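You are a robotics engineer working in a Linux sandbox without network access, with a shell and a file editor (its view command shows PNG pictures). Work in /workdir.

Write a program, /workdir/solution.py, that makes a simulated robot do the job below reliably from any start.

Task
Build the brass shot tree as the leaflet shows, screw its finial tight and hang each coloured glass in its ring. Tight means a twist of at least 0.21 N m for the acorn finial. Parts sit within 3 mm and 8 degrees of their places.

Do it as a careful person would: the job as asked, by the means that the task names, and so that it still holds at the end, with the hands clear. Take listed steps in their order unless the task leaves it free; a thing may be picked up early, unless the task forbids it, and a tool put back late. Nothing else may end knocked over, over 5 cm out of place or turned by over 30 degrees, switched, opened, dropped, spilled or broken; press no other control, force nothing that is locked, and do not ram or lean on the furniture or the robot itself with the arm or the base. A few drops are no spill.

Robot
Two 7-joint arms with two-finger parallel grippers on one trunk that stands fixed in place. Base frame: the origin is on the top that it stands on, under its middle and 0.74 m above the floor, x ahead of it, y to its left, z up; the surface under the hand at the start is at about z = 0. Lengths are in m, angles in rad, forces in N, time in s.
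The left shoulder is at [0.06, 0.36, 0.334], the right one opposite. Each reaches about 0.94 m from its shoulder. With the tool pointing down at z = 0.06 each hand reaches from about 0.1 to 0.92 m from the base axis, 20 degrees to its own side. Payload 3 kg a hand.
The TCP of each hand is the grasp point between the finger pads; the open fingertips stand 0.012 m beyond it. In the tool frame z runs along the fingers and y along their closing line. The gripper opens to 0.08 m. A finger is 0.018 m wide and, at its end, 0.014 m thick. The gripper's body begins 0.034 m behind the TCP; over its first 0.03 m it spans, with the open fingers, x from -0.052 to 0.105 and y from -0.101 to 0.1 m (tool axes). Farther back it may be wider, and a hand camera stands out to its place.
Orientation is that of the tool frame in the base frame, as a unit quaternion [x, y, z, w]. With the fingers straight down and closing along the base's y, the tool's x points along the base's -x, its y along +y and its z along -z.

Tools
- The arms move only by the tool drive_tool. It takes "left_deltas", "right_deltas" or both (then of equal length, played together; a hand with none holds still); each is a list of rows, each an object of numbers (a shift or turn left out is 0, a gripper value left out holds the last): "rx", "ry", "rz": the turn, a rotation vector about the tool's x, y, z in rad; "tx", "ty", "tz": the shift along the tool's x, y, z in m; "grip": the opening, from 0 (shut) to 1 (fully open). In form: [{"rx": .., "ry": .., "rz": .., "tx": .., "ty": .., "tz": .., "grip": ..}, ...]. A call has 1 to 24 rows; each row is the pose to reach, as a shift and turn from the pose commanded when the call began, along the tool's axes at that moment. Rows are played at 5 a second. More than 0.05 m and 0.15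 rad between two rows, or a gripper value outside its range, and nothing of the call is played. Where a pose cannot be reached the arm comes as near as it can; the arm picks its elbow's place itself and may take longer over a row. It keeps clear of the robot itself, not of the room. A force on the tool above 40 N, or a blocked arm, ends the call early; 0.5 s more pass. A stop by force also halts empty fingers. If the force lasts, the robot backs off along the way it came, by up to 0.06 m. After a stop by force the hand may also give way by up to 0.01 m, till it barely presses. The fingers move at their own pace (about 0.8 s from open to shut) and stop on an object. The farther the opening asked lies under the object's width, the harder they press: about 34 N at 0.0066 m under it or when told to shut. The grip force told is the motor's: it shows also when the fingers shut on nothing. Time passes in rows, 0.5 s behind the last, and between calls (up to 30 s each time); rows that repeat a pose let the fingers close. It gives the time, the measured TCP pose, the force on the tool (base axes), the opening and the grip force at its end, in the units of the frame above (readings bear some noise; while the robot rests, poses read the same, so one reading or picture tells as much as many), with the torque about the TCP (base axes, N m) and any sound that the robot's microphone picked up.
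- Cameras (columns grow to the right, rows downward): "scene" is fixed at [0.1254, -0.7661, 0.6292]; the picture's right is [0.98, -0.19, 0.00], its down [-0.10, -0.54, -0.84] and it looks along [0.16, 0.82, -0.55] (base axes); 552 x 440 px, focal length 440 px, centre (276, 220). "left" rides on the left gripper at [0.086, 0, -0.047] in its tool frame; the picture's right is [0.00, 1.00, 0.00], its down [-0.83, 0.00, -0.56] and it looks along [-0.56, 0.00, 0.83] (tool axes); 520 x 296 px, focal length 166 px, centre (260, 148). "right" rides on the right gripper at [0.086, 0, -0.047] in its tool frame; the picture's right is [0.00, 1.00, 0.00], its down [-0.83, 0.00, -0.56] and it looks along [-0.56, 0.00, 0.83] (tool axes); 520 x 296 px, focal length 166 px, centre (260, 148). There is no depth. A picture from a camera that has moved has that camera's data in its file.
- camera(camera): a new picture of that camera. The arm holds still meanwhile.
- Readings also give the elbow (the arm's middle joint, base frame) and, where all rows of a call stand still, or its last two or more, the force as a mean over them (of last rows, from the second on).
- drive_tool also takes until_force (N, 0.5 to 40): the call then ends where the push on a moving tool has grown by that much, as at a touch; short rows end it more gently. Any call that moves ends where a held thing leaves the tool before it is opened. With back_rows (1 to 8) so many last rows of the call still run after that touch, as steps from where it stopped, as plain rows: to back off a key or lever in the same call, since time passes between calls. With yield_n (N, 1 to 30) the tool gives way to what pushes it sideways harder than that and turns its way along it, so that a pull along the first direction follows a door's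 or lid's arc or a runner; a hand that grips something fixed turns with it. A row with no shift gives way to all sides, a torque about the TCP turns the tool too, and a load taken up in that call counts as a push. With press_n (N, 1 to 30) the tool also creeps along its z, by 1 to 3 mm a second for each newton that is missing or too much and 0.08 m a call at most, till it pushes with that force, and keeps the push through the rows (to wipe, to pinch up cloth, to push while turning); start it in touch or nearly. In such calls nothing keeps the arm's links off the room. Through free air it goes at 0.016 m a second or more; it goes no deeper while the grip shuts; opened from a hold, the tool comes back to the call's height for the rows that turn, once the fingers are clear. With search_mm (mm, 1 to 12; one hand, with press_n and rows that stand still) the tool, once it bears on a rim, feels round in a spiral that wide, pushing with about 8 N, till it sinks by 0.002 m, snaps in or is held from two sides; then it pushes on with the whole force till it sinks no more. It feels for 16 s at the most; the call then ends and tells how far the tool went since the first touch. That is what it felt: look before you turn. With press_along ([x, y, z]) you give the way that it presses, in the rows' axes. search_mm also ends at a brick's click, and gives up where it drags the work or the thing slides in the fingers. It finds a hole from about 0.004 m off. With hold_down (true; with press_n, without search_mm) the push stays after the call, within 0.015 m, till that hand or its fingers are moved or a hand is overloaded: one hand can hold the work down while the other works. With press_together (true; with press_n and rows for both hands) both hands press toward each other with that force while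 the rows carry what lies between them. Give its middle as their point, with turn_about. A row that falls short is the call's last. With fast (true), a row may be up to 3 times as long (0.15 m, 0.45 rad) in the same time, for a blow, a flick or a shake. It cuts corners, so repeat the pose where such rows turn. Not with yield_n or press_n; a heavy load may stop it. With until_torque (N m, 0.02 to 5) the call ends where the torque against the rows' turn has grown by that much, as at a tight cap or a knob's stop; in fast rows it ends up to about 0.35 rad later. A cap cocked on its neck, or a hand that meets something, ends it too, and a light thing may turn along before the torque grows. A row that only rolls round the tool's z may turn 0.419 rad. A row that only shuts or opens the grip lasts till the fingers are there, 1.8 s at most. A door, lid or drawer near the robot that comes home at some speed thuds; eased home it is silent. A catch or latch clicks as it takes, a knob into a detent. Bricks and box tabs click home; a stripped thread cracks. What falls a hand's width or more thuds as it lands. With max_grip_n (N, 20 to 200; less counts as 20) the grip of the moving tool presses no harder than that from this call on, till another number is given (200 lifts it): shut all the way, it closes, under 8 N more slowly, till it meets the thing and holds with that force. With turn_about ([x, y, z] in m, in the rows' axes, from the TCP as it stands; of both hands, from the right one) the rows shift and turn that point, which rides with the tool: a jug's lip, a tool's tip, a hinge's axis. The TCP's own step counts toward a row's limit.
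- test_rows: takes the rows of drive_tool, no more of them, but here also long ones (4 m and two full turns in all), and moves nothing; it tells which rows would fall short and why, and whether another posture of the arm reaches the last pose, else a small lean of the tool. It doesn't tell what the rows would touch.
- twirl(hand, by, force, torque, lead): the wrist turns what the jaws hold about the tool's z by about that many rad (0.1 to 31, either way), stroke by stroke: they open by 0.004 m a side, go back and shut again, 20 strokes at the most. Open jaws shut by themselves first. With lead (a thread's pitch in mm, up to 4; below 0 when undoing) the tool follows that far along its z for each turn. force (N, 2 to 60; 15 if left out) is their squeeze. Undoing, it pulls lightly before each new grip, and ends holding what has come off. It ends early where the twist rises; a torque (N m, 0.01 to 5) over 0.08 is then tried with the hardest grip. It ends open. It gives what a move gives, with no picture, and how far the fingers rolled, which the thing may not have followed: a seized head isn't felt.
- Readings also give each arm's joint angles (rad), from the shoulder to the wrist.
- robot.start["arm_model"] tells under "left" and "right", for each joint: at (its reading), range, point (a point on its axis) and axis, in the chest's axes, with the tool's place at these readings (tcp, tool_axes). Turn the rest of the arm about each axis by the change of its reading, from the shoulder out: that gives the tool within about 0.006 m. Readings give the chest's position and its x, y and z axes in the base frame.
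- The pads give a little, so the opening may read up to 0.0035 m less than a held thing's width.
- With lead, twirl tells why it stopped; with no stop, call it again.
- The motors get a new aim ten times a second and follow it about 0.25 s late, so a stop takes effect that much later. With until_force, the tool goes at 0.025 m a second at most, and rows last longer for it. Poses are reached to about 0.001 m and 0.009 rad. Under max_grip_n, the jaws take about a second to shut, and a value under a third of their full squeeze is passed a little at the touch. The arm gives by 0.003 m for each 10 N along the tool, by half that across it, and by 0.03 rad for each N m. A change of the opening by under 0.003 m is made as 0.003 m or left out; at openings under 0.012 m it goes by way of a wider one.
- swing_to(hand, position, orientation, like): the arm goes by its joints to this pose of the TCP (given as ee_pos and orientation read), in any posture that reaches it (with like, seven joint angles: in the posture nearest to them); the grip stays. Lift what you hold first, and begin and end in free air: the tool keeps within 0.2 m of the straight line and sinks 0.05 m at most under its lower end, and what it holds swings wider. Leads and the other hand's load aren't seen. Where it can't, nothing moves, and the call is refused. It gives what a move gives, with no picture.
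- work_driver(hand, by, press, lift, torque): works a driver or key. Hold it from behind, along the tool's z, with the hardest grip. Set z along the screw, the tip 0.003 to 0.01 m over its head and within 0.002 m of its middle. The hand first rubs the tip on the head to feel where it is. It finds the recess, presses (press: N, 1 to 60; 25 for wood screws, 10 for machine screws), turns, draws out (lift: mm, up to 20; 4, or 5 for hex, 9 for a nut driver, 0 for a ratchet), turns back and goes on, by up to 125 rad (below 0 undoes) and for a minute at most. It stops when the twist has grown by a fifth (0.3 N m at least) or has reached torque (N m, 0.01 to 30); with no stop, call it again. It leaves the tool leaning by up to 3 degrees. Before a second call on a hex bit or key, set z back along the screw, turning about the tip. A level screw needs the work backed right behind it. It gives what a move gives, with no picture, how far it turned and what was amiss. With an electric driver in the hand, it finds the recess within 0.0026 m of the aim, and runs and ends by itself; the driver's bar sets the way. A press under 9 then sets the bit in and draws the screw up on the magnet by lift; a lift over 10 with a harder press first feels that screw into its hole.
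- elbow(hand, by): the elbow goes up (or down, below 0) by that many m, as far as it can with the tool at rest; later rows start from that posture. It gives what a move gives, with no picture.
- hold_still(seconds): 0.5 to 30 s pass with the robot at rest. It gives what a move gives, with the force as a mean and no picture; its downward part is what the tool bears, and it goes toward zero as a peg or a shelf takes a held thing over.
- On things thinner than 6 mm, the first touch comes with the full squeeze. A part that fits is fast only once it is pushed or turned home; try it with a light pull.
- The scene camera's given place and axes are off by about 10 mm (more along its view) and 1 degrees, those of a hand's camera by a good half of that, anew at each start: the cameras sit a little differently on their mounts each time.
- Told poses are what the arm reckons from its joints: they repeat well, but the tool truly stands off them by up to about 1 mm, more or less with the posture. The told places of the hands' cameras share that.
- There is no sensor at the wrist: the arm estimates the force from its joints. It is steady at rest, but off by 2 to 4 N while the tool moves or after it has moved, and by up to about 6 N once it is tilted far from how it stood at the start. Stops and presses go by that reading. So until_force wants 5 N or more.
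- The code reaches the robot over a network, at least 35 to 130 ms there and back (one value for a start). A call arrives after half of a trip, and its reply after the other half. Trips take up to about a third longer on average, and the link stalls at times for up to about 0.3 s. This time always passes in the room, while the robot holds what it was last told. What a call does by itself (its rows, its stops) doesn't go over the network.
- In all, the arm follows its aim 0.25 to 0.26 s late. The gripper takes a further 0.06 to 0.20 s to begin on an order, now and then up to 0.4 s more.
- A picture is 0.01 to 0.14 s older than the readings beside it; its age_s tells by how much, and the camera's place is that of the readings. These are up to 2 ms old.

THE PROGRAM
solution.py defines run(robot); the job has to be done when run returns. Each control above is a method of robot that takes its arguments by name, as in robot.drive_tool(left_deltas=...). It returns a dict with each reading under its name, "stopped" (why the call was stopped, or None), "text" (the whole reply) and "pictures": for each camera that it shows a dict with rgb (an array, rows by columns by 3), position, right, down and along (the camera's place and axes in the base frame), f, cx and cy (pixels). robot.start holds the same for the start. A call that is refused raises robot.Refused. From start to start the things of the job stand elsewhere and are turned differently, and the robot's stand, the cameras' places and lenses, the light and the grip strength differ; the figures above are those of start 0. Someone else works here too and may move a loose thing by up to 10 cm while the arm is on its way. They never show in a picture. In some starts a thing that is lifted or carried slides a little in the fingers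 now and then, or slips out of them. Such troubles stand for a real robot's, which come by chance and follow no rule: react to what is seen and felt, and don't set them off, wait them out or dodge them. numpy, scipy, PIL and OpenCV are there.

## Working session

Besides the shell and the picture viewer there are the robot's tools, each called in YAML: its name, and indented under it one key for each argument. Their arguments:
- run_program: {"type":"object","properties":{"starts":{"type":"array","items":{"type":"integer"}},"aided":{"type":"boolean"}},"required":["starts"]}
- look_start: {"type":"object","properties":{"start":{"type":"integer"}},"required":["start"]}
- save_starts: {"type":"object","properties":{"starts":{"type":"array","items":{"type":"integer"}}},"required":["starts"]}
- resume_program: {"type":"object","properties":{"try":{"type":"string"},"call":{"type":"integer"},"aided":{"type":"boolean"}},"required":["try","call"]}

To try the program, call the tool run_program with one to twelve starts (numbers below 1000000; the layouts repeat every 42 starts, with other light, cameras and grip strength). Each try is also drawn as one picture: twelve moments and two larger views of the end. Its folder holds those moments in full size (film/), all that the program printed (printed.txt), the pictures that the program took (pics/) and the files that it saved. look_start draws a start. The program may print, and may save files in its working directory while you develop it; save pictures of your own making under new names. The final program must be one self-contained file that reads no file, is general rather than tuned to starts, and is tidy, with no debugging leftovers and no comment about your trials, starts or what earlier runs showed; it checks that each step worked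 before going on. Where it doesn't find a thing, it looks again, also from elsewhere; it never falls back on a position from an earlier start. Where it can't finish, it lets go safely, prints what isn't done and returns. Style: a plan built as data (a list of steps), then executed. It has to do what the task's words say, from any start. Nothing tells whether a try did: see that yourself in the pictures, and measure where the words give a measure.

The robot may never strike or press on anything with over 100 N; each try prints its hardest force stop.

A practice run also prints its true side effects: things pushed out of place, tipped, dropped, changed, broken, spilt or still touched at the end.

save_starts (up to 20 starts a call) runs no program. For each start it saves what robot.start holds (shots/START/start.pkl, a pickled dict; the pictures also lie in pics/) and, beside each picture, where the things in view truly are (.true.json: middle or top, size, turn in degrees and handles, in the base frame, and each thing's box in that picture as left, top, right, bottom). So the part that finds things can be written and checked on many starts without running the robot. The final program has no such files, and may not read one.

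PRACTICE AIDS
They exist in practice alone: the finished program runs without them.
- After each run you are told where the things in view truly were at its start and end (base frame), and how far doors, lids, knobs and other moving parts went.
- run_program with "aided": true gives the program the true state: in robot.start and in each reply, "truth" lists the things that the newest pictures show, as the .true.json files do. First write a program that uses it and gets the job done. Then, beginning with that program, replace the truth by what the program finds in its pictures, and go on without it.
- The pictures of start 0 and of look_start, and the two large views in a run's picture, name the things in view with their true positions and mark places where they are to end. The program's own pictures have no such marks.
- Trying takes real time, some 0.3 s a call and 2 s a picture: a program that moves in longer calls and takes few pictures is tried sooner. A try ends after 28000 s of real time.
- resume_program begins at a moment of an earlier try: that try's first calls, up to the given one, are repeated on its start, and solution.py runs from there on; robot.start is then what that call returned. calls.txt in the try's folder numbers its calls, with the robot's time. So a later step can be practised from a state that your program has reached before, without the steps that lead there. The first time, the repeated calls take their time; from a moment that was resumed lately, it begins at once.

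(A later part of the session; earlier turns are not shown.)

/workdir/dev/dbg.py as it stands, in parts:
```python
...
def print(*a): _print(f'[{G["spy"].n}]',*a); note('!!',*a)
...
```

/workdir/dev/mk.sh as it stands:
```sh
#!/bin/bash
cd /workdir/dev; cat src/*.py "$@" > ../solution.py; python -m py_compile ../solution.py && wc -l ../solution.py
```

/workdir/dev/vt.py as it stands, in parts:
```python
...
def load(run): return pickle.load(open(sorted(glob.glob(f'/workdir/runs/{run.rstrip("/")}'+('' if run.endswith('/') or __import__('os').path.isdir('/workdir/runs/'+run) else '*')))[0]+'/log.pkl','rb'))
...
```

```bash
cd /workdir/dev/src; cat j_job.py
```

```text
# -------------------------------------------------------------------- the job

@dataclass(frozen=True)
class Step:
    action: str                    # the method of Job that does it
    kind: str = ''                 # the part
    on: str = 'stand'              # what carries it, and the part's place in the frame of that
    x: float = 0.
    z: float = 0.
    degrees: float = 0.

    def __str__(self):
        return f'{self.action} the {self.kind or "parts"}'

    def place(self, things):
        base = next(thing for thing in things if thing.kind == self.on)
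        point = base.pose.carry(np.array([self.x, 0., self.z]))
        return standing(point, base.yaw + rad(self.degrees), point[2])


PLAN = [
    Step('find'),
    Step('lay_out'),
    Step('thread', 'long arm', z=0.058),
    Step('true_up', 'long arm'),
    Step('thread', 'sleeve', z=0.076),
    Step('thread', 'medium arm', z=0.122, degrees=60),
    Step('true_up', 'medium arm'),
    Step('thread', 'sleeve', z=0.140),
    Step('thread', 'short arm', z=0.186, degrees=120),
    Step('true_up', 'short arm'),
    Step('set_on', 'finial', on='short arm', z=0.0255),
    Step('look_over', 'arms'),
    *(Step('true_up', arm) for arm in REACH),
    Step('tighten', 'finial', z=0.204),
    *(Step('hang', colour, on=arm, x=side * REACH[arm], z=PLATE - GLASS_STEP)
      for colour, arm in zip(COLOURS, REACH) for side in (1, -1)),
    Step('inspect'),
]
MOUNTS = [step for step in PLAN if step.action in ('thread', 'set_on', 'hang')]
MOUNT_OF = {step.kind: step for step in MOUNTS}
TRIES = 12
EASY, HOPELESS = 22, 500                        # costs of ways
SHIFTS = (0.044, 0.07, 0.1)                     # by which the tree may be shifted off a thing that it hems in
MEETING = np.array([0.42, 0., 0.41])            # where one hand passes a thing to the other
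TWISTS = rad([0, 4, -4, 8, -8, 13, -13])        # tried in turn where a hub doesn't take the hexagon
PROBES = np.array([(0, 0), (1, 0), (-1, 0), (0, 1), (0, -1), (1.7, 0), (-1.7, 0)])    # where a part misses its mouth
SLACK = {'hub': 0.0015, 'sleeve': 0.002, 'finial': 0.0015, 'glass': 0.003}            # the unit of these
TORQUES = (0.3, 0.3, 0.3, 0.28, 0.26, 0.25)     # N m for the finial, call by call: the fingers may slip at the first
PROOF, PITCH = 0.24, 1.25                       # N m that it has to bear at the end; mm a turn


class Job:
    def __init__(self, robot):
        self.bench = Bench(robot)
        self.eyes = Eyes(self.bench)
        self.parts = {}            # the thing that each step has used

    def carry_out(self, step):
        met = []
        for self.bench.setbacks in range(TRIES):
            try:
                self.recover()
                return getattr(self, step.action)(step)
            except Trouble as trouble:
                print(f'{step}: {trouble}')
                if str(trouble) in met:        # the same again: next time the hands are to come another way
                    for hand in self.bench.hands:
                        hand.snags.append(hand.pose)
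                met.append(str(trouble))
        raise Trouble(f'could not {step}')

    def recover(self):
        for hand in self.bench.hands:
            hand.rise()
        for hand in self.bench.hands:
            if hand.thing and hand.caught:
                self.put_aside(hand)
        for thing in self.bench.things:
            if thing.lost:
                self.eyes.search(thing)

    def let_go(self):
        """Puts down what is held and takes the hands clear."""
        for hand in self.bench.hands:
            for move in [self.put_aside] * 2 + [self.bench.park] * 2:
                try:
                    if hand.thing or move == self.bench.park:
                        move(hand)
                except Trouble as trouble:
                    print(f'letting go: {trouble}')

    # making room

    def find(self, step):
        self.eyes.survey(stray=float(self.bench.setbacks > 0))

    def stages(self, tree):
        """Yields each step still to be done, with the tree as it will then be."""
        for step in MOUNTS:
            if step not in self.parts or not self.parts[step].placed:
                yield step, tree
                tree = tree + [Thing(step.kind, step.place(tree))]

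    def spares(self):
        """The loose things, in the order in which they are used: the nearest to the post first."""
        loose = [thing for thing in self.bench.besides(*(hand.thing for hand in self.bench.hands)) if thing.loose]
        return sorted(loose, key=lambda thing: apart(thing.middle, self.bench.stand.pose.p))

    def in_the_way(self, built):
        """The loose things that the growing tree would touch or shut in."""
        spares, found = self.spares(), []
        for count, (step, tree) in enumerate(self.stages(built)):
            thing = next(thing for thing in spares if thing.kind == step.kind)
            spares.remove(thing)
            coming = [part for part in tree if not part.placed]
            near = apart(thing.middle, built[0].pose.p) < 0.25 + REACH.get(thing.kind, 0.15 * thing.lying)
            if count and coming and near:
                skin = cKDTree(np.concatenate([part.balls() for part in coming])[:, :3])
                way = self.bench.best([way for way in grasps(thing, rough=True) if way.cost < EASY], tree)
                if skin.query(thing.balls()[:, :3])[0].min() < 0.016 or not way or way.cost > EASY:
                    found.append(thing)
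        return found

    def effort(self, built):
        """How hard the rest of the job is on a tree that stands so; HOPELESS for each part that can't be put on."""
        bench, total = self.bench, 30 * len(self.in_the_way(built))
        for step, tree in self.stages(built):
            thing = Thing(step.kind, step.place(tree))
            if bench.space([]).load_room(thing.pose.p[None], thing.pose.R[None], thing.skin)[0] < 0.008:
                total += 2 * HOPELESS
            if thing.shape in ('hub', 'glass'):
                usual = sorted({way.note: way for way in grasps(thing) if not way.out}.values(), key=cost_of)[:12]
                ways = ((grasp, bench.way_on(step, thing, tree, hand, grip_on(thing, grasp.goal)))
                        for grasp in usual for hand in bench.hands)
                total += min(islice((grasp.cost + way.cost for grasp, way in ways if way), 2), default=HOPELESS)
        return total

    def lay_out(self, step):
        """Chooses along which corners of the post's hexagon the long arm is to lie."""
        stand = self.bench.stand
        stand.pose = min(spun(stand.pose, rad([0, 60, 120])), key=lambda pose: self.effort([replace(stand, pose=pose)]))

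    def shift_off(self, thing, arm):
        """A shift of the tree that frees a thing and leaves room for the rest; along the long arm, if that is on."""
        bench, away = self.bench, bearing(self.bench.stand.pose.p - thing.middle)
        sides = arm.yaw + rad([0, 180]) if arm else away + rad([0, 30, -30, 60, -60, 90, -90])
        shifts = [distance * heading(side) for distance, side in product(SHIFTS, sides)]
        bearable, crowd = self.effort(bench.tree) + HOPELESS / 2, bench.space(self.spares())
        for shift in sorted(shifts, key=lambda shift: not bench.tree_passes(shift, crowd)):
            moved = [replace(part, pose=part.pose.shifted(shift)) for part in bench.tree]
            way = bench.tree_passes(shift, bench.space([thing])) and bench.best(grasps(thing, rough=True), moved)
            if way and way.cost < 45 and self.effort(moved) < bearable:
                return shift
        thing.lost = True          # it may have been mistaken
        raise Trouble(f'there is no way to take the {thing.kind}')

    def shift_tree(self, thing, depth):
        """Shifts the tree off a thing that it hems in, unless something has to make room first.

        It is slid by its long arm; the bare stand is lifted by its post."""
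        bench, tree = self.bench, self.bench.tree
        arm = next((part for part in tree if part.kind == 'long arm'), None)
        shift, lift = self.shift_off(thing, arm), (0. if arm else 0.012) * UP
        for other in self.spares():
            if not bench.tree_passes(shift, Space(other.balls(), np.inf)):
                return self.set_aside(other, depth)
        way = self.reach_ring(arm, lambda: bench.way_to_slide(arm, shift)) if arm else self.reach_post(shift)
        hand, bench.stand.lost = way.hand, True
        try:
            hand.jaws(0.)
            hand.move(*map(hand.pose.shifted, (lift, lift + shift, shift)), step=0.005)
        finally:
            hand.jaws(way.gap)
        for part in tree:
            part.pose = part.pose.shifted(shift)
        return self.recover()

    def reach_post(self, shift):
        """Brings open fingers round the top of the bare post; tells their way."""
        way = self.bench.enter(lambda: self.bench.way_to_lift(shift))
        if not way:
            raise Trouble('no hand reaches the post')
        hand = way.hand
        hand.jaws(way.gap)
        hand.move(way.goal.shifted(0.055 * UP))
        post = self.eyes.sight(MOUNTS[0], self.eyes.look(hand))
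        if hand.feel(Pose(at_height(post.p, way.goal.p[2]), way.goal.R)) > 0.004:
            self.bench.stand.lost = True
            raise Trouble('the post is not where it was')
        return way

    def reach_ring(self, arm, plan):
        """Brings open fingers down to a ring of an arm on the tree, on the way that plan() gives; tells that way."""
        way = self.bench.enter(plan)
        if not way:
            raise Trouble(f'no hand reaches a ring of the {arm.kind}')
        hand, hold = way.hand, arm.pose.inverse() @ way.goal
        hand.jaws(way.gap)
        hand.move(way.goal.shifted(0.06 * UP))
        arm.lost = not self.eyes.confirm(arm, [self.eyes.look(hand)])
        if arm.lost or hand.feel(arm.pose @ hold) > 0.004:
            raise Trouble(f'the ring of the {arm.kind} is not where it was')
        return way

    def set_aside(self, thing, depth=0):
        rest = replace(thing)
        hand = self.take(thing, lambda hand, grip: self.bench.way_aside(thing, rest, hand, grip), depth + 1)
        self.put_aside(self.turn_over(hand) if rest.upside_down else hand)

    def turn_over(self, giver):
        """Passes a thing that is held by its underside to the other hand, whose fingers cross the giver's."""
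        bench, thing, taker = self.bench, giver.thing, self.bench.other(giver)
        across = unit(taker.chain.shoulder - giver.chain.shoulder)
        level = Pose(MEETING, turn(np.cross(UP, across) * np.pi / 2))
        offers = [way_down(thing, giver.grip, level @ standing(UP, roll), 0., thing.skin) for roll in YAWS]
        if not bench.enter(lambda: bench.best(offers, bench.besides(thing), [giver])):
            raise Trouble(f'the {thing.kind} cannot be held out')
        self.eyes.check_grip(self.eyes.look(giver))
        holds = [thing.pose @ hold for hold, _, _ in holds_standing(Thing(thing.kind, standing(UP)))]
        ways = [Way(hold, gap=opening(thing, grip_on(thing, hold)), out=(0.09 * across,)) for hold in holds
                if hold.R[:, 2] @ thing.pose.R[:, 2] < -0.99 and abs(hold.R[:, 1] @ giver.pose.R[:, 1]) < 0.15]
        way = bench.best(ways, bench.besides(thing), [taker])
        if not way:
            raise Trouble(f'the {thing.kind} cannot be taken over')
        bench.swing(way)
        taker.jaws(way.gap)
        taker.trail = [taker.pose]
        taker.move(way.goal.shifted(0.03 * across))
        if taker.feel(way.goal) > 0.004 or not taker.close_on(thing, way.gap):
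            raise Trouble(f'the {taker.name} hand did not get hold of the {thing.kind}')
        taker.rest = replace(thing, pose=standing(giver.rest.middle, giver.rest.yaw))
        giver.release()
        giver.move(giver.pose.shifted(-0.06 * across), step=0.015)
        taker.rise()
        return taker

    def put_aside(self, hand):
        thing = hand.thing
        way = self.bench.enter(lambda: self.bench.way_aside(thing, hand.rest, hand, hand.grip))
        if not way:
            raise Trouble(f'there is no room to put the {thing.kind} down')
        view = self.eyes.look(hand)
        if not (hand.caught or askew(hand.grip)):
            self.eyes.check_grip(view)
        self.eyes.check_neighbours(view, way.note.p)
        goal = way.note @ hand.grip.inverse()
        if np.linalg.norm(rotvec(way.goal.R.T @ goal.R)) > rad(8):    # only the planned way is known to be clear
            goal = way.goal
        hand.move(goal.shifted(0.025 * UP))
        hand.feel(goal, step=0.002)
        hand.release()
        thing.pose, thing.lost = way.note, True
        hand.move(goal.shifted(0.07 * UP), step=0.025)
        if not hand.caught and way.cost < 120:
            self.eyes.confirm(thing, [self.eyes.look(hand)])
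        self.recover()

    # taking a part

    def take(self, thing, put, depth=0):
        """Picks a thing up so that put() has a way on; first moves it or its neighbours if need be."""
        bench = self.bench
        for _ in range(4):
            way = bench.enter(lambda: bench.choose(thing, put, rough=depth > 0))
            if way:
                self.grasp(thing, way)
                bench.hemmed_in.discard(thing)
                return way.hand
            blockers = bench.blockers(thing, put, rough=depth > 0)
            if depth == 0 and not 0 < len(blockers) < 3:
                blockers = [thing]
            if depth > 2 or not (blockers or bench.give):
                break
            if not blockers:
                self.shift_tree(thing, depth)
            bench.hemmed_in.add(thing)
            for other in blockers:
                self.set_aside(other, depth)
        raise Trouble(f'there is no way to take the {thing.kind}')

    def grasp(self, thing, way):
        hand, eyes = way.hand, self.eyes
        hold = thing.pose.inverse() @ way.goal

        def aim(view):
            if len(view.edges(thing, self.bench.besides(thing))[0]) > 30 and not eyes.confirm(thing, [view]):
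                thing.lost = True
                raise Trouble(f'the {thing.kind} is not where it was')
            return thing.pose @ hold

        *corners, over, entry = way.corners()
        hand.jaws(way.gap)
        hand.trail = [entry]
        (hand.feel if self.bench.paring else hand.move)(over)
        view = eyes.look(hand)
        goal = aim(view)
        eyes.check_neighbours(view, thing.middle)
        if any(other.lost for other in self.bench.things):
            raise Trouble('a neighbour has been moved')
        for corner in corners[::-1]:
            hand.trail.append(hand.pose)
            if hand.feel(goal.shifted(corner.p - way.goal.p), step=0.005) > 0.004:
                hand.snags.append(hand.pose)
                thing.lost = True
                raise Trouble(f'the hand met something on its way to the {thing.kind}')
        hand.settle(aim(eyes.look(hand)))
        hand.rest = replace(thing)
        if not hand.close_on(thing, way.gap):
            thing.lost = True
            raise Trouble(f'the fingers did not close on the {thing.kind}')
        if not way.out:
            hand.move(hand.pose.shifted(0.02 * UP), step=0.011)
        hand.rise()

    # putting it on the tree

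    def fetch(self, step):
        """A hand with a step's part in it."""
        bench = self.bench
        for hand in bench.hands:
            if hand.thing is self.parts.get(step, hand):
                return hand
            if hand.thing:
                self.put_aside(hand)
        moved = []
        while crowd := [thing for thing in self.in_the_way(bench.tree) if thing not in moved]:
            for thing in crowd:
                self.set_aside(thing)
            moved += crowd
        thing = self.parts[step] = next(thing for thing in self.spares() if thing.kind == step.kind)
        return self.take(thing, lambda hand, grip: bench.way_on(step, thing, bench.besides(thing), hand, grip))

    def bring(self, step, hand):
        """Swings a held part over its place; plans again where it has slid in the fingers."""
        bench, thing = self.bench, hand.thing
        for allowed in rad([5, 6, 7, 8]):
            planned = hand.grip
            plan = partial(bench.way_on, step, thing, bench.besides(thing), hand, planned)
            way = bench.enter(lambda: plan() or plan(GIVE))
            if not way:
                break
            view = self.eyes.look(hand)
            self.eyes.sight(step, view)
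            if not self.eyes.check_grip(view):
                break
            slide = planned.inverse() @ hand.grip
            if np.linalg.norm(slide.p) < 0.004 and np.linalg.norm(rotvec(slide.R)) < allowed:
                return way
        self.put_aside(hand)
        raise Trouble(f'the {thing.kind} sat badly in the fingers')

    def line_up(self, step, hand, pose, twist, probe):
        """Brings a held part in line with its place as that is seen, a little above its mouth."""
        offset = hand.pose.R[:, 1] * probe[1] + np.cross(hand.pose.R[:, 1], UP) * probe[0]
        for _ in range(4):
            hand.move(pose @ hand.grip.inverse())
            view = self.eyes.look(hand)
            place = self.eyes.sight(step, view)
            self.eyes.check_grip(view)
            yaw = bearing(pose.R[:, 0])
            if step.kind in REACH:
                yaw += wrap(bearing(place.R[:, 0]) + twist - yaw, np.pi)
            pose = standing(place.p + offset, yaw, pose.p[2])
            error = pose.inverse() @ hand.thing.pose
            if apart(error.p, UP) < 0.003 and np.linalg.norm(rotvec(error.R)) < rad(4):
                break
        hand.settle(pose @ hand.grip.inverse())
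        return pose

    def insert(self, step, hand, end, mouth, enough):
        """Lowers a held part toward a pose, trying a little off where it catches; tells whether it got deep enough."""
        thing, pose, twists, probes = hand.thing, end.at_height(mouth + 0.012), list(TWISTS), list(PROBES)
        shallow, highest = thing.kind == 'finial', 0.
        if shallow:                # it sinks so little that a touch well off the middle has to tell the stud's height
            probes.insert(0, np.array([0, 4]))
        while twists and probes:
            pose = self.line_up(step, hand, pose, twists[0], probes[0] * SLACK[thing.shape])
            hand.feel(pose.at_height(mouth + 0.003) @ hand.grip.inverse())
            hand.feel(pose.at_height(end.p[2]) @ hand.grip.inverse(), step=0.0025)
            if thing.pose.p[2] < max(enough, end.p[2] + 0.0015) and (not shallow or hand.pose.p[2] < highest - 0.003):
                return True
            highest = max(highest, hand.pose.p[2])
            (twists if step.kind in REACH and thing.pose.p[2] < HEX_TOP + 0.002 else probes).pop(0)
            hand.move(hand.pose.shifted((pose.p[2] - thing.pose.p[2]) * UP), step=0.01)
        return False

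    def mount(self, step, mouth, enough, push=0.):
        """Puts a step's part in its place, unless it is there."""
        if step in self.parts and self.parts[step].placed:
            return
        hand = self.fetch(step)
        thing, way = hand.thing, self.bring(step, hand)
        try:
            if self.insert(step, hand, way.note.shifted(-push * UP), mouth, enough):
                hand.release()
        finally:
            if not hand.thing:
                place = step.place(self.bench.things)
                thing.pose = place if step.kind in REACH else Pose(place.p)
                thing.placed = thing.lost = True
        if hand.thing:             # it is to be taken afresh
            self.put_aside(hand)
            raise Trouble(f'the {thing.kind} does not go on')
        hand.move(hand.pose.shifted(0.045 * UP), step=0.015)
        if not self.eyes.confirm(thing, [self.eyes.look(hand)], ON_TREE):
            raise Trouble(f'the {thing.kind} is not seen in its place')

    def thread(self, step):
        self.mount(step, STUD_TOP, HEX_TOP - 0.006)

    def look_over(self, step):
        """Measures the arms anew; as far as most of them have turned alike, the stand has turned."""
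        stand, arms = self.bench.stand, [part for part in self.bench.tree if part.kind in REACH]
        before, views = np.array([arm.yaw for arm in arms]), self.eyes.look_round(stand.pose.p)
        stand.lost = not all(self.eyes.confirm(arm, views) for arm in arms)
        if stand.lost:
            raise Trouble('the tree is not where it was')
        stand.pose = spun(stand.pose, [np.median(wrap([arm.yaw for arm in arms] - before))])[0]

    def skew(self, arm):
        """By how much an arm on the tree has to turn to lie in line."""
        place = MOUNT_OF[arm.kind].place(self.bench.things)
        return wrap(bearing(place.R[:, 0]) - arm.yaw, np.pi)

    def true_up(self, step):
        """Turns an arm that sits askew on the hexagon into line, by one of its rings."""
        self.thread(MOUNT_OF[step.kind])
        bench, arm = self.bench, self.parts[MOUNT_OF[step.kind]]
        if abs(self.skew(arm)) < rad(3 + bench.setbacks):
            return
        ways = [Way(arm.pose @ Pose(np.array([side * REACH[arm.kind], 0., 0.006]), tool_axes(yaw, tilt)), 8 * tilt ** 2)
                for side, yaw, tilt in product((1, -1), (0., np.pi), TILTS)]
        hand = self.reach_ring(arm, lambda: bench.best(ways, bench.besides(arm))).hand
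        hold = arm.pose.inverse() @ hand.pose
        hand.jaws(2 * RING_OUT + 0.002)
        arm.pose = spun(arm.pose, [self.skew(arm)])[0]
        hand.feel(arm.pose @ hold, step=0.003)
        hand.jaws(0.07)
        hand.move(hand.pose.shifted(0.06 * UP), step=0.02)
        arm.lost = not self.eyes.confirm(arm, [self.eyes.look(hand)])
        if arm.lost or abs(self.skew(arm)) > rad(4):
            raise Trouble(f'the {arm.kind} still sits askew')

    def set_on(self, step):
        self.mount(step, STUD_TOP - 0.002, STUD_TOP - 0.001, push=0.004)

    def hang(self, step):
        height = step.place(self.bench.things).p[2]
        self.mount(step, height + GLASS_STEP, height + 0.01)

    def reach_finial(self, finial, lowest):
        """Brings open fingers round the finial on the post; tells the hand."""
        bench = self.bench
        top = at_height(bench.stand.pose.p, max(finial.pose.p[2] + 0.015, lowest))
        way = bench.enter(lambda: bench.best([Way(Pose(top, tool_axes(yaw)), gap=0.046) for yaw in YAWS], []))
        if not way:
            raise Trouble('no hand reaches the finial')
        hand = way.hand
        hand.jaws(way.gap)
        hand.move(way.goal.shifted(0.03 * UP))
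        if not self.eyes.confirm(finial, [self.eyes.look(hand)], ON_TREE):
            finial.lost = True
            raise Trouble('the finial is not on the post')
        goal = Pose(at_height(finial.pose.p, top[2]), way.goal.R)
        hand.feel(goal)
        hand.settle(goal)
        return hand

    def tighten(self, step):
        cap = MOUNT_OF[step.kind]
        self.set_on(cap)
        finial, arm = self.parts[cap], self.parts[MOUNT_OF[cap.on]]
        lowest = step.z + 0.0185   # to begin a turn from: lower down, the fingertips would catch the hub
        hand = self.reach_finial(finial, lowest)
        for torque in TORQUES:
            if hand.pose.p[2] < lowest - 0.001:
                hand.move(hand.pose.at_height(lowest))
            if hand.twirl(31., 15., torque, lead=PITCH):
                break
        tight = hand.twirl(3., 30., PROOF) or hand.twirl(3., 30., PROOF)
        hand.move(hand.pose.shifted(0.025 * UP))
        view, finial.pose = self.eyes.look(hand), step.place(self.bench.things)
        if not self.eyes.confirm(finial, [view], ON_TREE) or finial.pose.p[2] > step.z + 0.003:
            raise Trouble('the finial is not down')
        if self.eyes.confirm(arm, [view]) and abs(self.skew(arm)) > rad(5 + self.bench.setbacks):
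            self.reach_finial(finial, lowest).twirl(-5., 60., 1.)
            self.look_over(step)
            self.true_up(MOUNT_OF[cap.on])
            raise Trouble(f'the {arm.kind} had turned with the finial')
        if not tight:
            raise Trouble('the finial is not tight')

    def inspect(self, step):
        """Looks the tree over; a glass that isn't in its ring is hung again."""
        for mount in MOUNTS:
            getattr(self, mount.action)(mount)
        views = self.eyes.look_round(self.bench.stand.pose.p, 4)
        for thing in self.parts.values():
            thing.lost = thing.shape == 'glass' and not self.eyes.confirm(thing, views, ON_TREE)
        if any(thing.lost for thing in self.parts.values()):
            raise Trouble('a glass is not seen in its ring')


def run(robot):
    job, steps = Job(robot), list(PLAN)
    try:
        while steps:
            job.carry_out(steps[0])
            steps.pop(0)
    except Trouble as trouble:
        print(f'Stopped: {trouble}. Not done: {", ".join(map(str, steps))}.')
    finally:
        job.let_go()
    if not steps:
        print('The tree is built, its finial is tight and the six glasses hang in their rings.')
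```

```bash
cd /workdir/dev/src; cat d_plan.py b_chain.py; cat ../dbg.py | head -80
```

```text
# ------------------------------------------------------- clearance and reach

SAFE_Z = 0.35          # the TCP swings at this height, over all that stands about
LOW_Z = 0.27           # and the hand dips no lower on its way, as a thing may stand elsewhere than is thought
TIGHT, ROOMY = 0.005, 0.025
GIVE = 0.003           # of the clearance, where there is no other way
PARING = 0.016         # and of the padding round what stands about, as the last resort
HAND_BOXES = [         # tool frame, lowest and highest corner
    [(-0.024, -0.104, -0.06), (0.024, 0.104, -0.034)], [(-0.033, -0.104, -0.12), (0.033, 0.104, -0.06)],
    [(-0.053, -0.022, -0.09), (0., 0.022, -0.043)], [(0.07, -0.018, -0.085), (0.107, 0.018, -0.045)],
    [(0., -0.012, -0.11), (0.09, 0.012, -0.07)], [(-0.045, -0.045, -0.17), (0.045, 0.045, -0.1)],
    [(0., 0., -0.15), (0.075, 0.08, -0.105)]]


def hand_boxes(gap):
    """With no gap given, the fingers are left out."""
    if gap is None:
        return np.array(HAND_BOXES, np.float32)
    fingers = [[(-0.009, -gap / 2 - 0.015, -0.012), (0.009, gap / 2 + 0.015, 0.012)],
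               [(-0.011, -gap / 2 - 0.027, -0.034), (0.011, gap / 2 + 0.027, -0.008)]]
    return np.array(fingers + HAND_BOXES, np.float32)


def hand_corners(p, R, gap):
    """The corners of the hand in each pose, the fingertips left out."""
    corners = np.array([corner for box in hand_boxes(gap)[1:] for corner in product(*box.T)])
    return corners @ R.transpose(0, 2, 1) + p[:, None]


@dataclass
class Space:
    """What a hand has to keep clear of: balls, the table and the wall ahead."""
    balls: np.ndarray
    wall: float

    def around(self, points, distance):
        low, high = points.min(0) - distance, points.max(0) + distance
        centre, radius = self.balls[:, :3], self.balls[:, 3:]
        return self.balls[((centre + radius > low) & (centre - radius < high)).all(1)].astype(np.float32)

    def hand_room(self, p, R, gap):
        """Clearance of the hand in each pose; the fingertips may come down to the table."""
        corners = hand_corners(p, R, gap)
        return np.min([corners[..., 2].min(1), self.wall - corners[..., 0].max(1), self.ball_room(p, R, gap)], 0)

    def ball_room(self, p, R, gap, rounding=0.):
        """The same from the balls alone; the hand's edges may be taken as rounded."""
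        boxes, room = hand_boxes(gap), np.full(len(p), ROOMY)
        bevel = np.minimum(rounding, np.ptp(boxes, axis=1).min(1) / 2)
        low, high = boxes[:, 0] + bevel[:, None], boxes[:, 1] - bevel[:, None]
        balls = self.around(p - 0.07 * R[:, :, 2], 0.16)
        for start in range(0, len(p) if len(balls) else 0, 256):
            chunk = slice(start, start + 256)
            local = ((balls[:, :3] - p[chunk, None]) @ R[chunk]).astype(np.float32)
            margin = balls[:, 3:] + ROOMY
            within = (local + margin > boxes[:, 0].min(0)) & (local - margin < boxes[:, 1].max(0))
            pose, ball = np.nonzero(within.all(2))
            near = local[pose, ball][:, None]
            outside = np.maximum(np.maximum(low - near, near - high), 0)
            np.minimum.at(room, pose + start, (np.sqrt((outside ** 2).sum(2)) - bevel).min(1) - balls[ball, 3])
        return room

    def load_room(self, p, R, load):
        """Clearance of a held thing, given as points in the tool frame."""
        points = load @ R.transpose(0, 2, 1) + p[:, None]
        balls = self.around(points.reshape(-1, 3), ROOMY)
        room = np.full(len(p), ROOMY)
        for radius in np.unique(balls[:, 3]):
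            distance = cKDTree(balls[balls[:, 3] == radius, :3]).query(points, distance_upper_bound=radius + ROOMY)[0]
            room = np.minimum(room, distance.min(1) - radius)
        return room

    def arm_room(self, chain, q):
        centre, radius = chain.balls(q)[:, chain.SHOULDER_BALLS:], chain.radius[chain.SHOULDER_BALLS:]
        room = np.minimum(centre[..., 2] - radius, self.wall - centre[..., 0] - radius).min(1).clip(None, ROOMY)
        for size in np.unique(self.balls[:, 3]):
            tree = cKDTree(self.balls[self.balls[:, 3] == size, :3])
            distance = tree.query(centre, distance_upper_bound=size + radius.max() + ROOMY)[0]
            room = np.minimum(room, (distance - radius).min(1) - size)
        return room


@dataclass
class Way:
    """A hand's way between the swinging height and a goal, given from the goal outward."""
    goal: Pose
    cost: float = 0.
    gap: float = 0.08              # between the fingers
    out: tuple = ()                # corners on the way out, as shifts from the goal
    drift: float = 0.              # how far ahead it goes as it rises to the swinging height
    load: np.ndarray = None        # points of a held thing, in the tool frame
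    note: object = None
    hand: object = None
    posture: np.ndarray = None     # at the entry

    def corners(self):
        poses = [self.goal] + [self.goal.shifted(shift) for shift in self.out]
        top = max(SAFE_Z, poses[-1].p[2] + 0.01)
        over = poses[-1].at_height(min(top, poses[-1].p[2] + 0.07))
        return poses + [over, over.at_height(top).shifted([self.drift, 0., 0.])]

    def same_as(self, other):
        return (np.allclose(self.goal.p, other.goal.p, atol=0.002) and np.allclose(self.goal.R, other.goal.R, atol=0.03)
                and np.allclose(self.samples(), other.samples(), atol=0.002))

    def samples(self, n=12):
        corners = np.array([pose.p for pose in self.corners()])
        length = np.r_[0, np.cumsum(np.linalg.norm(np.diff(corners, axis=0), axis=1))]
        return np.stack([np.interp(np.linspace(0, 1, n) ** 1.4 * length[-1], length, c) for c in corners.T], 1)


def cost_of(way):
    return way.cost


def crowding(room):
    return np.where(room < TIGHT, np.inf, 12 * (1 - room / ROOMY) ** 2)


def clear_ways(ways, space):
    """Those ways on which the hand touches nothing, with the cost of a tight squeeze added."""
    clear = []
    for gap in {way.gap for way in ways}:
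        alike = [way for way in ways if way.gap == gap]
        room = space.hand_room(np.array([w.goal.p for w in alike]), np.array([w.goal.R for w in alike]), gap)
        for way in compress(alike, room >= TIGHT):
            p = way.samples()
            cost = crowding(space.hand_room(p, np.tile(way.goal.R, (len(p), 1, 1)), gap).min())
            clear += [replace(way, cost=way.cost + cost)] if cost < np.inf else []
    return clear


def reachable_ways(ways, hand, space):
    """Those ways that the arm can follow, each with its best posture and the cost of that added."""
    ways = [way for way in ways if not any(map(way.same_as, hand.refused))]
    if not ways:
        return []
    chain, gap = hand.chain, min(way.gap for way in ways)
    p, R = np.array([way.samples() for way in ways]), np.array([way.goal.R for way in ways])
    q = chain.seeds(p[:, 0], R).reshape(-1, 7)
    index = np.repeat(np.arange(len(ways)), len(q) // len(ways))
    room = Space(hand.bounds, np.inf).ball_room(p.reshape(-1, 3), np.repeat(R, p.shape[1], 0), gap, 0.024)
    cost, doubt = np.zeros(len(q)), crowding(room.reshape(len(ways), -1).min(1))
    space = Space(np.concatenate([space.balls, hand.bounds]), space.wall)
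    for snag in hand.snags:
        near = np.linalg.norm(p - snag.p, axis=2).min(1) < 0.05
        doubt += 40 * near / (1 + (np.linalg.norm(rotvec(R @ snag.R.T), axis=1) / rad(20)) ** 2)
    for k in range(p.shape[1]):
        q, reached = chain.follow(q, p[index, k], R[index], *((3, 1e-4) if k else (22, 2e-3)))
        cost = np.maximum(cost, chain.strain(q) + crowding(space.arm_room(chain, q) - 0.004))
        keep = reached & (cost < 60) & (doubt[index] < np.inf)
        q, index, cost = q[keep], index[keep], cost[keep]
        if not len(q):
            return []
    cost += doubt[index]
    best = [np.where(index == i, cost, np.inf).argmin() for i in np.unique(index)]
    return [replace(ways[index[k]], cost=ways[index[k]].cost + cost[k], hand=hand, posture=q[k]) for k in best]


def load_fits(way, space):
    """Whether a held thing keeps clear of all that it doesn't already lie against at the goal."""
    if way.load is None or not len(way.load):
        return True
    p = way.samples(60)
    against = cKDTree(way.goal.carry(way.load)).query(space.balls[:, :3])[0] < space.balls[:, 3] + 0.007
    rest = Space(space.balls[~against], space.wall)
    return rest.load_room(p, np.repeat(way.goal.R[None], len(p), 0), way.load).min() > 0.004


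def best_ways(ways, hands, space, batch=48):
    """Yields the ways that work, roughly the cheapest first."""
    ways = sorted(ways, key=cost_of)
    found = []
    for start in range(0, len(ways), batch):
        clear = clear_ways(ways[start:start + batch], space)
        for hand in hands:
            found += reachable_ways(clear, hand, space)
        found.sort(key=cost_of)
        bound = ways[start + batch].cost + 3 if start + batch < len(ways) else np.inf
        while found and found[0].cost <= bound:
            way = found.pop(0)
            if load_fits(way, space):
                yield way


def joint_path(postures, step):
    """Postures on the straight ways between some, the first left out."""
    return np.concatenate([np.linspace(a, b, int(np.abs(b - a)[:6].max() / step + abs(b - a)[6] / step / 3) + 2)[1:]
                           for a, b in zip(postures, postures[1:])])


def routes(hand, goal, space):
    """Yields lists of postures over which an arm swings clear of everything, the shorter first."""
    chain, start = hand.chain, hand.read('joint angles')

    def margins(q):
        """The least clearance and the least height of the hand over some postures."""
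        p, R, _ = chain.forward(q)
        room = min(space.hand_room(p, R, hand.gap).min(), space.arm_room(chain, q).min())
        height = hand_corners(p, R, hand.gap)[..., 2].min()
        if hand.thing:
            load = hand.grip.carry(hand.thing.skin)
            room = min(room, space.load_room(p, R, load).min() - 0.002)
            height = min(height, (R[:, 2] @ load.T + p[:, 2:]).min() + 0.04)
        return np.array([room, height])

    needed = np.minimum([0.02, LOW_Z], margins(np.array([start, goal])) - [0.002, 0.02])
    scatter = np.random.default_rng(0).normal(size=(240, 7)) * np.linspace(0.1, 0.7, 240)[:, None]
    vias = np.clip((start + goal) / 2 + scatter * [1, 1, 1, 1, 1, 1, 2], chain.low + 0.15, chain.high - 0.15)
    options = [[start, goal]] + [[start, via, goal] for via in vias[chain.forward(vias)[0][:, 2] > SAFE_Z]]
    for postures in options:
        if (margins(np.array(postures)) >= needed).all() and (margins(joint_path(postures, 0.06)) >= needed).all():
            yield joint_path(postures, 1.3)


# ---------------------------------------------------------------- kinematics

class Chain:
    """One arm's kinematics and bulk, for many postures at once."""

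    REST = np.array([0., -0.2, 0., 2.2, 0., 1.2, -0.7])
    WEIGHT = np.array([0.2, 0.3, 0.6, 0.3, 0.4, 0.3, 0.08])
    SHOULDER_BALLS = 8

    def __init__(self, model, chest):
        self.at = np.array(model['at'])
        self.low, self.high = np.array(model['range']).T
        self.point = np.array(model['point']) + chest
        self.axis = unit(np.array(model['axis']))
        self.tool = Pose(np.array(model['tcp']) + chest, turn(rotvec(np.array(model['tool_axes']).T)))
        self.cross = np.array([np.cross(np.eye(3), a) for a in self.axis])
        self.shoulder, _, upper, elbow, wrist, _, flange = self.point
        along = self.axis[4] * np.sign(self.axis[4] @ (wrist - elbow))
        z = self.tool.R[:, 2]
        head = flange - 0.107 * z
        side = unit(np.cross(z, head - wrist)) * np.sign(self.shoulder[1])    # the arms mirror each other
        housing = [(-0.075, 0.), (-0.04, 0.), (0., 0.), (0.04, 0.), (0.075, 0.), (-0.035, -0.07), (0.035, -0.07)]
        bulk = [*((0, self.shoulder + out * self.axis[1] + up * UP, 0.058) for out, up in housing),
                (1, (self.shoulder + upper) / 2, 0.065), (2, upper, 0.065),
                (2, elbow + 0.055 * self.axis[3], 0.062), (3, elbow - 0.055 * self.axis[3], 0.062),
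                (3, wrist - 0.31 * along, 0.064), (4, wrist - 0.24 * along, 0.066),
                (4, wrist - 0.18 * along + 0.05 * side, 0.06), (4, wrist - 0.11 * along + 0.085 * side, 0.044),
                (4, wrist - 0.055 * along + 0.085 * side, 0.046), (4, wrist + 0.085 * side, 0.056),
                (4, wrist + 0.035 * side, 0.056), (5, wrist, 0.054), (5, (wrist + head) / 2, 0.054),
                (5, head, 0.052), (5, head - 0.045 * z, 0.05), (5, head + 0.04 * z, 0.048)]
        self.link, self.centre, self.radius = (np.array(column) for column in zip(*bulk))

    def links(self, q):
        R, t, frames = np.eye(3), np.zeros((len(q), 3)), []
        for angle, K, point in zip((q - self.at).T[:, :, None, None], self.cross, self.point):
            turned = R @ (np.eye(3) + np.sin(angle) * K + (1 - np.cos(angle)) * (K @ K))
            R, t = turned, t + (R - turned) @ point
            frames.append((R, t))
        return tuple(np.stack(column, 1) for column in zip(*frames))

    def forward(self, q):
        """TCP, tool axes and Jacobian."""
        R, t = self.links(q)
        tcp = R[:, 6] @ self.tool.p + t[:, 6]
        axis = np.einsum('njab,jb->nja', R, self.axis)
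        point = np.einsum('njab,jb->nja', R, self.point) + t
        jacobian = np.concatenate([np.cross(axis, tcp[:, None] - point), axis], 2)
        return tcp, R[:, 6] @ self.tool.R, jacobian.transpose(0, 2, 1)

    def balls(self, q):
        R, t = self.links(q)
        return np.einsum('njab,jb->nja', R[:, self.link], self.centre) + t[:, self.link]

    def bulk(self, posture):
        return np.column_stack([self.balls(posture[None])[0], self.radius])

    def follow(self, q, p, R, rounds=3, damping=1e-4):
        """Moves the joints as little as possible toward poses; tells which were reached."""
        for k in range(rounds + 1):
            tcp, axes, J = self.forward(q)
            error = np.concatenate([p - tcp, rotvec(R @ axes.transpose(0, 2, 1))], 1)
            if k < rounds:
                Jt = J.transpose(0, 2, 1)
                step = (Jt @ np.linalg.solve(J @ Jt + damping * np.eye(6), error[..., None]))[..., 0]
                step /= np.maximum(1, np.abs(step).max(1, keepdims=True) / 0.5)
                q = np.clip(q + step, self.low, self.high)
        return q, np.abs(error).max(1) < 2e-3

    def seeds(self, p, R):
        """Eight postures for each pose from which to solve."""
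        azimuth = bearing(p - self.shoulder)
        sense = self.axis[0, 2]
        roll = sense * wrap(azimuth - bearing(R[:, :, 1]) + np.pi / 2)
        q = np.tile(self.REST, (len(p), 8, 1))
        q[:, :, 2] = [0, 0, 0.5, -0.5, 1., -1., 0.3, -0.3]
        q[:, :, 4] = [0, 0, 0, 0, 0, 0, 1.3, -1.3]
        q[:, :, 0] = sense * azimuth[:, None] - 0.9 * q[:, :, 2]
        q[:, :, 6] = self.REST[6] + wrap(roll - self.REST[6])[:, None]
        q[:, 1, 6] = 2 * self.REST[6] - q[:, 1, 6]
        return np.clip(q, self.low + 0.1, self.high - 0.1)

    def strain(self, q):
        """How awkward postures are."""
        margin = np.minimum(q - self.low, self.high - q).min(-1)
        return (q - self.REST) ** 2 @ self.WEIGHT + 40 * np.maximum(0.22 - margin, 0) + 99 * (margin < 0.04)


# ---- development logging
import pickle, time, traceback, copy
NAMES={'tree stand':'stand','long tree arm':'long arm','medium tree arm':'medium arm','short tree arm':'short arm','spacer sleeve':'sleeve','acorn finial':'finial',
 'green shooter glass':'green glass','orange shooter glass':'orange glass','blue shooter glass':'blue glass'}
LOG=[]; TXT=[]; G={}
def note(*a): TXT.append(' '.join(map(str,a)))
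_print=print
def print(*a): _print(f'[{G["spy"].n}]',*a); note('!!',*a)
def mm(v): return '('+' '.join('%.1f'%(x*1e3) for x in v)+')'
class Spy:
    def __init__(s,robot): s.r=robot; s.Refused=robot.Refused; s.start=robot.start; s.n=0; s.truth=None
    def __getattr__(s,name):
        def f(**k):
            s.n+=1
            try: rep=getattr(s.r,name)(**k)
            except s.Refused as e: note(f'    [{s.n}] {name} REFUSED',str(e)[:300]); raise
            if name=='camera': s.truth=rep.get('truth'); s.pic=rep['pictures'][k['camera']]; return rep
            if name=='test_rows':
                if 'short' in rep['text']: note(f'    [{s.n}] test_rows',rep['text'][:300])
                return rep
            h=k.get('hand') or ('left' if 'left_deltas' in k else 'right')
            ex=[l for l in rep['text'].split('\n') if not l.startswith(('left_','right_','chest','clock','left joints','right joints','stops so far'))]
            note(f'    [{s.n}] {name[:5]} {h[0]} {rep[h+"_ee_pos"]} F{rep[h+"_contact_force"]} g{rep[h+"_finger_gap"]} t{rep["clock"]}',k.get('until_force',''),*[e[:330] for e in ex])
            if name=='twirl': note('        T',rep[h+'_torque'],rep[h+'_finger_force'])
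            return rep
        return f
def true_err(thing):
    T=[t for t in G['spy'].truth or [] if NAMES.get(t['name'])==thing.kind]
    if not T: return ''
    mid=thing.middle if thing.kind!='stand' else thing.pose.p
    t=min(T,key=lambda t:np.linalg.norm(mid-t['centre'])); e=mid-t['centre']
    if thing.kind=='stand': e[2]=0
    y=' yaw %.1f'%wrap(np.degrees(thing.yaw)-t['yaw'],60 if thing.kind=='stand' else 180) if thing.kind in REACH or thing.kind=='stand' else ''
    return f'ERR {mm(e)}{y} tilt {np.degrees(np.arccos(thing.pose.R[2,2].clip(-1,1))):.0f}/{t["tilt"]}'
def hook(cls,name):
    def deco(f):
        old=getattr(cls,name); setattr(cls,name,lambda s,*a,**k:f(old,s,*a,**k))
    return deco
@hook(Eyes,'look')
def _(old,s,hand):
    v=old(s,hand); b=s.bench; p=dict(G['spy'].pic); p['rgb']=cv2.imencode('.png',np.asarray(p['rgb']))[1]
    fl=lambda P:P and (P.p.copy(),P.R.copy())
    LOG.append(dict(call=G['spy'].n,hand=hand.name,step=G.get('step'),pic=p,truth=G['spy'].truth,readings={k:x for k,x in hand.readings.items() if k not in('pictures','text','truth')},
        mount=fl(hand.mount),colour=hand.table_colour,things=[(t.kind,fl(t.pose),t.placed,t.lost) for t in b.things],held=b.things.index(hand.thing) if hand.thing else None,grip=fl(hand.grip),bodies=v.bodies.astype(np.float32),uses=[]))
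    v.index=len(LOG)-1; note(f'    [{G["spy"].n}] pic {v.index} {hand.name}'); return v
def use(views,what,thing):
    if len(views)==1: LOG[views[0].index]['uses'].append((what,G['job'].bench.things.index(thing)))
@hook(Eyes,'confirm')
def _(old,s,thing,views,*a,**k):
    p=thing.middle; r=old(s,thing,views,*a,**k); use(views,'confirm',thing)
    note('  confirm',thing.kind,r,'like %.2f'%(likeness(thing,views,s.bench.besides(thing)) or -1),'shift',mm(thing.middle-p),true_err(thing)); return r
@hook(Eyes,'check_grip')
def _(old,s,view):
    h=view.hand; g=h.grip; r=old(s,view); use([view],'grip',h.thing); d=h.grip@g.inverse()
    note('  grip',h.thing.kind,r,'sup %.2f/%d'%support(h.thing,[view],s.bench.besides(h.thing)),'slide',mm(d.p),np.degrees(rotvec(d.R)).round(1),true_err(h.thing)); return r
@hook(Eyes,'sight')
def _(old,s,step,view):
    b=s.bench; p=step.place(b.things).p; base=next(t for t in b.things if t.kind==step.on); use([view],'sight',base); r=old(s,step,view)
    note('  sight',step.on,'sup %.2f/%d'%support(base,[view],b.besides(base)),'shift',mm(r.p-p),true_err(base)); return r
@hook(Eyes,'check_neighbours')
def _(old,s,view,point):
    b=s.bench; old(s,view,point); out=[]
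    for t in b.things:
        if not t.placed and t is not view.hand.thing and 0.01<apart(t.middle,point)<0.2:
            o=b.besides(t); out.append('%s %.2f:%.2f%s'%(t.kind[:3],in_sight(t,view,o),likeness(fit(t,[view],o),[view],o) or -1,' LOST'*int(t.lost)))
    note('  neighbours',*out)
@hook(Eyes,'pick_out')
def _(old,s,thing,views,corners,least):
    p=thing.middle; r=old(s,thing,views,corners,least); print('pick_out',thing.kind,r,'like %.2f'%(likeness(thing,views,s.bench.besides(thing)) or -1),'from',mm(p),'to',mm(thing.middle),'tilt %.0f'%np.degrees(np.arccos(thing.pose.R[2,2].clip(-1,1))),true_err(thing)); return r
@hook(Eyes,'survey')
def _(old,s,stray):
    old(s,stray); b=s.bench; G['world']=(b.leaflets,b.clutter,b.spots,b.wall)
    G['spy'].truth=list({(t['name'],tuple(t['centre'])):t for l in LOG for t in l['truth'] or []}.values())
    for t in b.things: note('  found',t.kind,mm(t.middle),true_err(t))
    note('  wall',b.wall,'clutter',len(b.clutter),'spots',len(b.spots),*[mm(h.mount.p) for h in b.hands])
@hook(Job,'grasp')
def _(old,s,thing,w):
    R=w.goal.R; note('  GRASP',thing.kind,w.hand.name,mm(w.goal.p),'yaw %.0f tilt %.0f cost %.1f out %d'%(np.degrees(bearing(R[:,1]))-90,np.degrees(np.arctan2(-R[2,0],-R[2,2])),w.cost,len(w.out))); return old(s,thing,w)
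```

```bash
cd /workdir/runs/068_start321; sed -n '290,382p' calls.txt | tr '\n' ';' ; echo; ls pics | sed -n '120,200p' | tr '\n' ' '; cat /tmp/pg.py; cat /workdir/dev/mkres.py | head -50
```

```text
290 472.5 s camera;291 473.7 s drive_tool;292 473.8 s camera;293 475.0 s drive_tool;294 475.7 s drive_tool;295 476.9 s drive_tool;296 478.0 s drive_tool;297 479.1 s drive_tool;298 479.9 s drive_tool;299 480.6 s drive_tool;300 480.7 s camera;301 481.9 s drive_tool;302 481.9 s camera;303 483.2 s drive_tool;304 484.3 s drive_tool;305 485.8 s drive_tool;306 487.0 s drive_tool;307 488.2 s drive_tool;308 489.5 s drive_tool;309 489.6 s camera;310 490.8 s drive_tool;311 493.9 s swing_to;312 495.4 s swing_to;313 498.1 s swing_to;314 500.8 s swing_to;315 500.8 s camera;316 504.3 s swing_to;317 504.3 s camera;318 507.2 s swing_to;319 507.2 s camera;320 512.7 s swing_to;321 514.9 s swing_to;322 517.5 s swing_to;323 520.0 s swing_to;324 520.1 s test_rows;325 521.6 s drive_tool;326 522.7 s drive_tool;327 522.8 s camera;328 525.0 s drive_tool;329 525.8 s drive_tool;330 526.5 s drive_tool;331 589.6 s twirl;332 651.2 s twirl;333 652.0 s drive_tool;334 721.2 s twirl;335 722.0 s drive_tool;336 794.4 s twirl;337 813.3 s twirl;338 814.1 s drive_tool;339 814.1 s camera;340 815.5 s drive_tool;341 821.4 s swing_to;342 823.9 s swing_to;343 826.8 s swing_to;344 829.0 s swing_to;345 829.1 s test_rows;346 830.8 s drive_tool;347 832.8 s drive_tool;348 832.8 s camera;349 836.3 s drive_tool;350 836.4 s camera;351 837.2 s drive_tool;352 837.9 s drive_tool;353 839.6 s drive_tool;354 840.6 s drive_tool;355 841.6 s drive_tool;356 843.6 s drive_tool;357 846.2 s swing_to;358 846.2 s test_rows;359 846.3 s camera;360 848.8 s drive_tool;361 848.8 s camera;362 850.0 s drive_tool;363 851.2 s drive_tool;364 854.5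 s drive_tool;365 855.5 s drive_tool;366 856.9 s drive_tool;367 856.9 s camera;368 858.9 s drive_tool;369 874.3 s swing_to;370 874.4 s test_rows;371 875.9 s drive_tool;372 877.9 s drive_tool;373 877.9 s camera;374 881.3 s drive_tool;375 881.4 s camera;376 882.2 s drive_tool;377 883.0 s drive_tool;378 884.4 s drive_tool;379 885.4 s drive_tool;380 886.3 s drive_tool;381 888.3 s drive_tool;382 891.1 s swing_to;
324_right.png 326_right.json 326_right.png 328_right.json 328_right.png 336_right.json 336_right.png 338_right.json 338_right.png 346_right.json 346_right.png 352_left.json 352_left.png 354_left.json 354_left.png 356_left.json 356_left.png 365_right.json 365_right.png 381_right.json 381_right.png 390_left.json 390_left.png 393_left.json 393_left.png 402_left.json 402_left.png 404_left.json 404_left.png 410_left.json 410_left.png 416_left.json 416_left.png 419_left.json 419_left.png 428_left.json 428_left.png 433_left.json 433_left.png 465_right.json 465_right.png 545_left.json 545_left.png 549_left.json 549_left.png 561_left.json 561_left.png 566_left.json 566_left.png 571_left.json 571_left.png 582_right.json 582_right.png 585_right.json 585_right.png 595_right.json 595_right.png 597_right.json 597_right.png 604_right.json 604_right.png 610_right.json 610_right.png 612_right.json 612_right.png 622_right.json 622_right.png 624_right.json 624_right.png 631_right.json 631_right.png 641_left.json 641_left.png 643_left.json 643_left.png 653_left.json 653_left.png 655_left.json 655_left.png 662_left.json 662_left.png import cv2,glob,numpy as np,sys,json
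run,a,b=sys.argv[1],int(sys.argv[2]),int(sys.argv[3]); n=int(sys.argv[4]) if len(sys.argv)>4 else 4
f=sorted(glob.glob(f'/workdir/runs/{run}/pics/*.png'),key=lambda s:int(s.split('/')[-1].split('_')[0]))
f=[x for x in f if a<=int(x.split('/')[-1].split('_')[0])<=b]
im=[]
for x in f:
    i=cv2.imread(x)[:, 60:460]; j=json.load(open(x[:-3]+'json'))
    cv2.putText(i,x.split('/')[-1][:-4]+' %.2f %.2f %.2f'%tuple(j['position']),(3,14),0,0.45,(0,255,255),1); im.append(i)
while len(im)%n: im.append(0*im[0])
cv2.imwrite('/workdir/v/a.png',np.vstack([np.hstack(im[k:k+n]) for k in range(0,len(im),n)]))
# python mkres.py RUN PICTURE FIRST LAST [extra files] : solution.py that goes on from that picture with PLAN[FIRST:LAST]
import sys,pickle,base64,subprocess,zlib
run,i,a,z=sys.argv[1],*map(int,sys.argv[2:5])
D=pickle.load(open(f'/workdir/runs/{run}/log.pkl','rb')); L=D['log']; l=L[i]
hands={x['hand']:(x['mount'],x['colour']) for x in L[14:i+1]}
for h in ('left','right'):
    if h not in hands: hands[h]=next((x['mount'],x['colour']) for x in L[i:] if x['hand']==h)
S=dict(readings=l['readings'],things=l['things'],hands=hands,world=D['world'],held=l['held'],grip=l['grip'],hand=l['hand'])
open('/tmp/res.py','w').write(f'''
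import base64,zlib
S=pickle.loads(zlib.decompress(base64.b64decode("{base64.b64encode(zlib.compress(pickle.dumps(S))).decode()}")))
PLAN=PLAN[{a}:{z}]
@hook(Job,'__init__')
def _(old,s,robot):
    robot.start=dict(S['readings'],**robot.start); old(s,robot); b=s.bench
    b.things=[Thing(k,Pose(*p),x,y) for k,p,x,y in S['things']]; b.stand=b.things[0]; G['world']=b.leaflets,b.clutter,b.spots,b.wall=S['world']
    for h in b.hands:
        h.mount=Pose(*S['hands'][h.name][0]); h.table_colour=S['hands'][h.name][1]
        if S['held'] is not None and h.name==S['hand']:
            t=b.things[S['held']]; h.hold(t,Pose(*S['grip'])); h.rest=next(Thing(t.kind,Pose(*x)) for x in [{"S['things'][S['held']][1]"}])
    for m in MOUNTS:
        for t in b.things:
            if t.placed and t.kind==m.kind and np.linalg.norm(t.pose.p-m.place(b.things).p)<0.012: s.parts[m]=t
''')
subprocess.run(['./mk.sh','dbg.py','/tmp/res.py',*sys.argv[5:]]); print('call',l['call'])
```

```bash
cd /workdir; python /tmp/pg.py 068_start321 410 572 4; for f in 410 416 419 428 433 465 545 549; do ls runs/068_start321/pics/${f}_*.json | xargs -I{} python -c "
import json,sys; j=json.load(open('{}')); print('{}'[-16:], {k:v for k,v in j.items() if k in ('position','along','clock','time')})"; done; cd dev; tail -30 dbg.py | cut -c1-220
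```

```text
cs/410_left.json {'position': [0.3964, 0.0409, 0.1899], 'along': [0.301, -0.2572, -0.9183]}
cs/416_left.json {'position': [0.1306, -0.047, 0.184], 'along': [0.0962, -0.3617, -0.9274]}
cs/419_left.json {'position': [0.1291, -0.047, 0.1139], 'along': [0.0972, -0.3696, -0.9241]}
cs/428_left.json {'position': [0.3103, 0.3195, 0.4155], 'along': [0.3621, -0.0976, -0.927]}
cs/433_left.json {'position': [0.306, 0.3193, 0.1824], 'along': [0.3836, -0.1036, -0.9177]}
s/465_right.json {'position': [0.0899, -0.1764, 0.2365], 'along': [-0.1214, -0.2085, -0.9705]}
cs/545_left.json {'position': [0.1062, -0.1572, 0.2398], 'along': [-0.1195, -0.4525, -0.8837]}
cs/549_left.json {'position': [0.0857, -0.2348, 0.1478], 'along': [-0.1183, -0.4533, -0.8835]}
def _(old,s,view,point):
    b=s.bench; old(s,view,point); out=[]
    for t in b.things:
        if not t.placed and t is not view.hand.thing and 0.01<apart(t.middle,point)<0.2:
            o=b.besides(t); out.append('%s %.2f:%.2f%s'%(t.kind[:3],in_sight(t,view,o),likeness(fit(t,[view],o),[view],o) or -1,' LOST'*int(t.lost)))
    note('  neighbours',*out)
@hook(Eyes,'pick_out')
def _(old,s,thing,views,corners,least):
    p=thing.middle; r=old(s,thing,views,corners,least); print('pick_out',thing.kind,r,'like %.2f'%(likeness(thing,views,s.bench.besides(thing)) or -1),'from',mm(p),'to',mm(thing.middle),'tilt %.0f'%np.degrees(np.arccos(t
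@hook(Eyes,'survey')
def _(old,s,stray):
    old(s,stray); b=s.bench; G['world']=(b.leaflets,b.clutter,b.spots,b.wall)
    G['spy'].truth=list({(t['name'],tuple(t['centre'])):t for l in LOG for t in l['truth'] or []}.values())
    for t in b.things: note('  found',t.kind,mm(t.middle),true_err(t))
    note('  wall',b.wall,'clutter',len(b.clutter),'spots',len(b.spots),*[mm(h.mount.p) for h in b.hands])
@hook(Job,'grasp')
def _(old,s,thing,w):
    R=w.goal.R; note('  GRASP',thing.kind,w.hand.name,mm(w.goal.p),'yaw %.0f tilt %.0f cost %.1f out %d'%(np.degrees(bearing(R[:,1]))-90,np.degrees(np.arctan2(-R[2,0],-R[2,2])),w.cost,len(w.out))); return old(s,thing,w)
@hook(Job,'set_aside')
def _(old,s,thing,*a): print('aside',thing.kind); return old(s,thing,*a)
@hook(Job,'carry_out')
def _(old,s,step):
    G['job']=s; G['step']=str(step); note('STEP',step,'call',G['spy'].n,'cpu %.0f'%time.process_time()); return old(s,step)
_run=run
def run(robot):
    G['spy']=Spy(robot)
    try: _run(G['spy'])
    except Exception: _print(traceback.format_exc())
    finally:
        pickle.dump(dict(log=LOG,world=G.get('world')),open('log.pkl','wb')); open('log.txt','w').write('\n'.join(TXT)+'\n')
```

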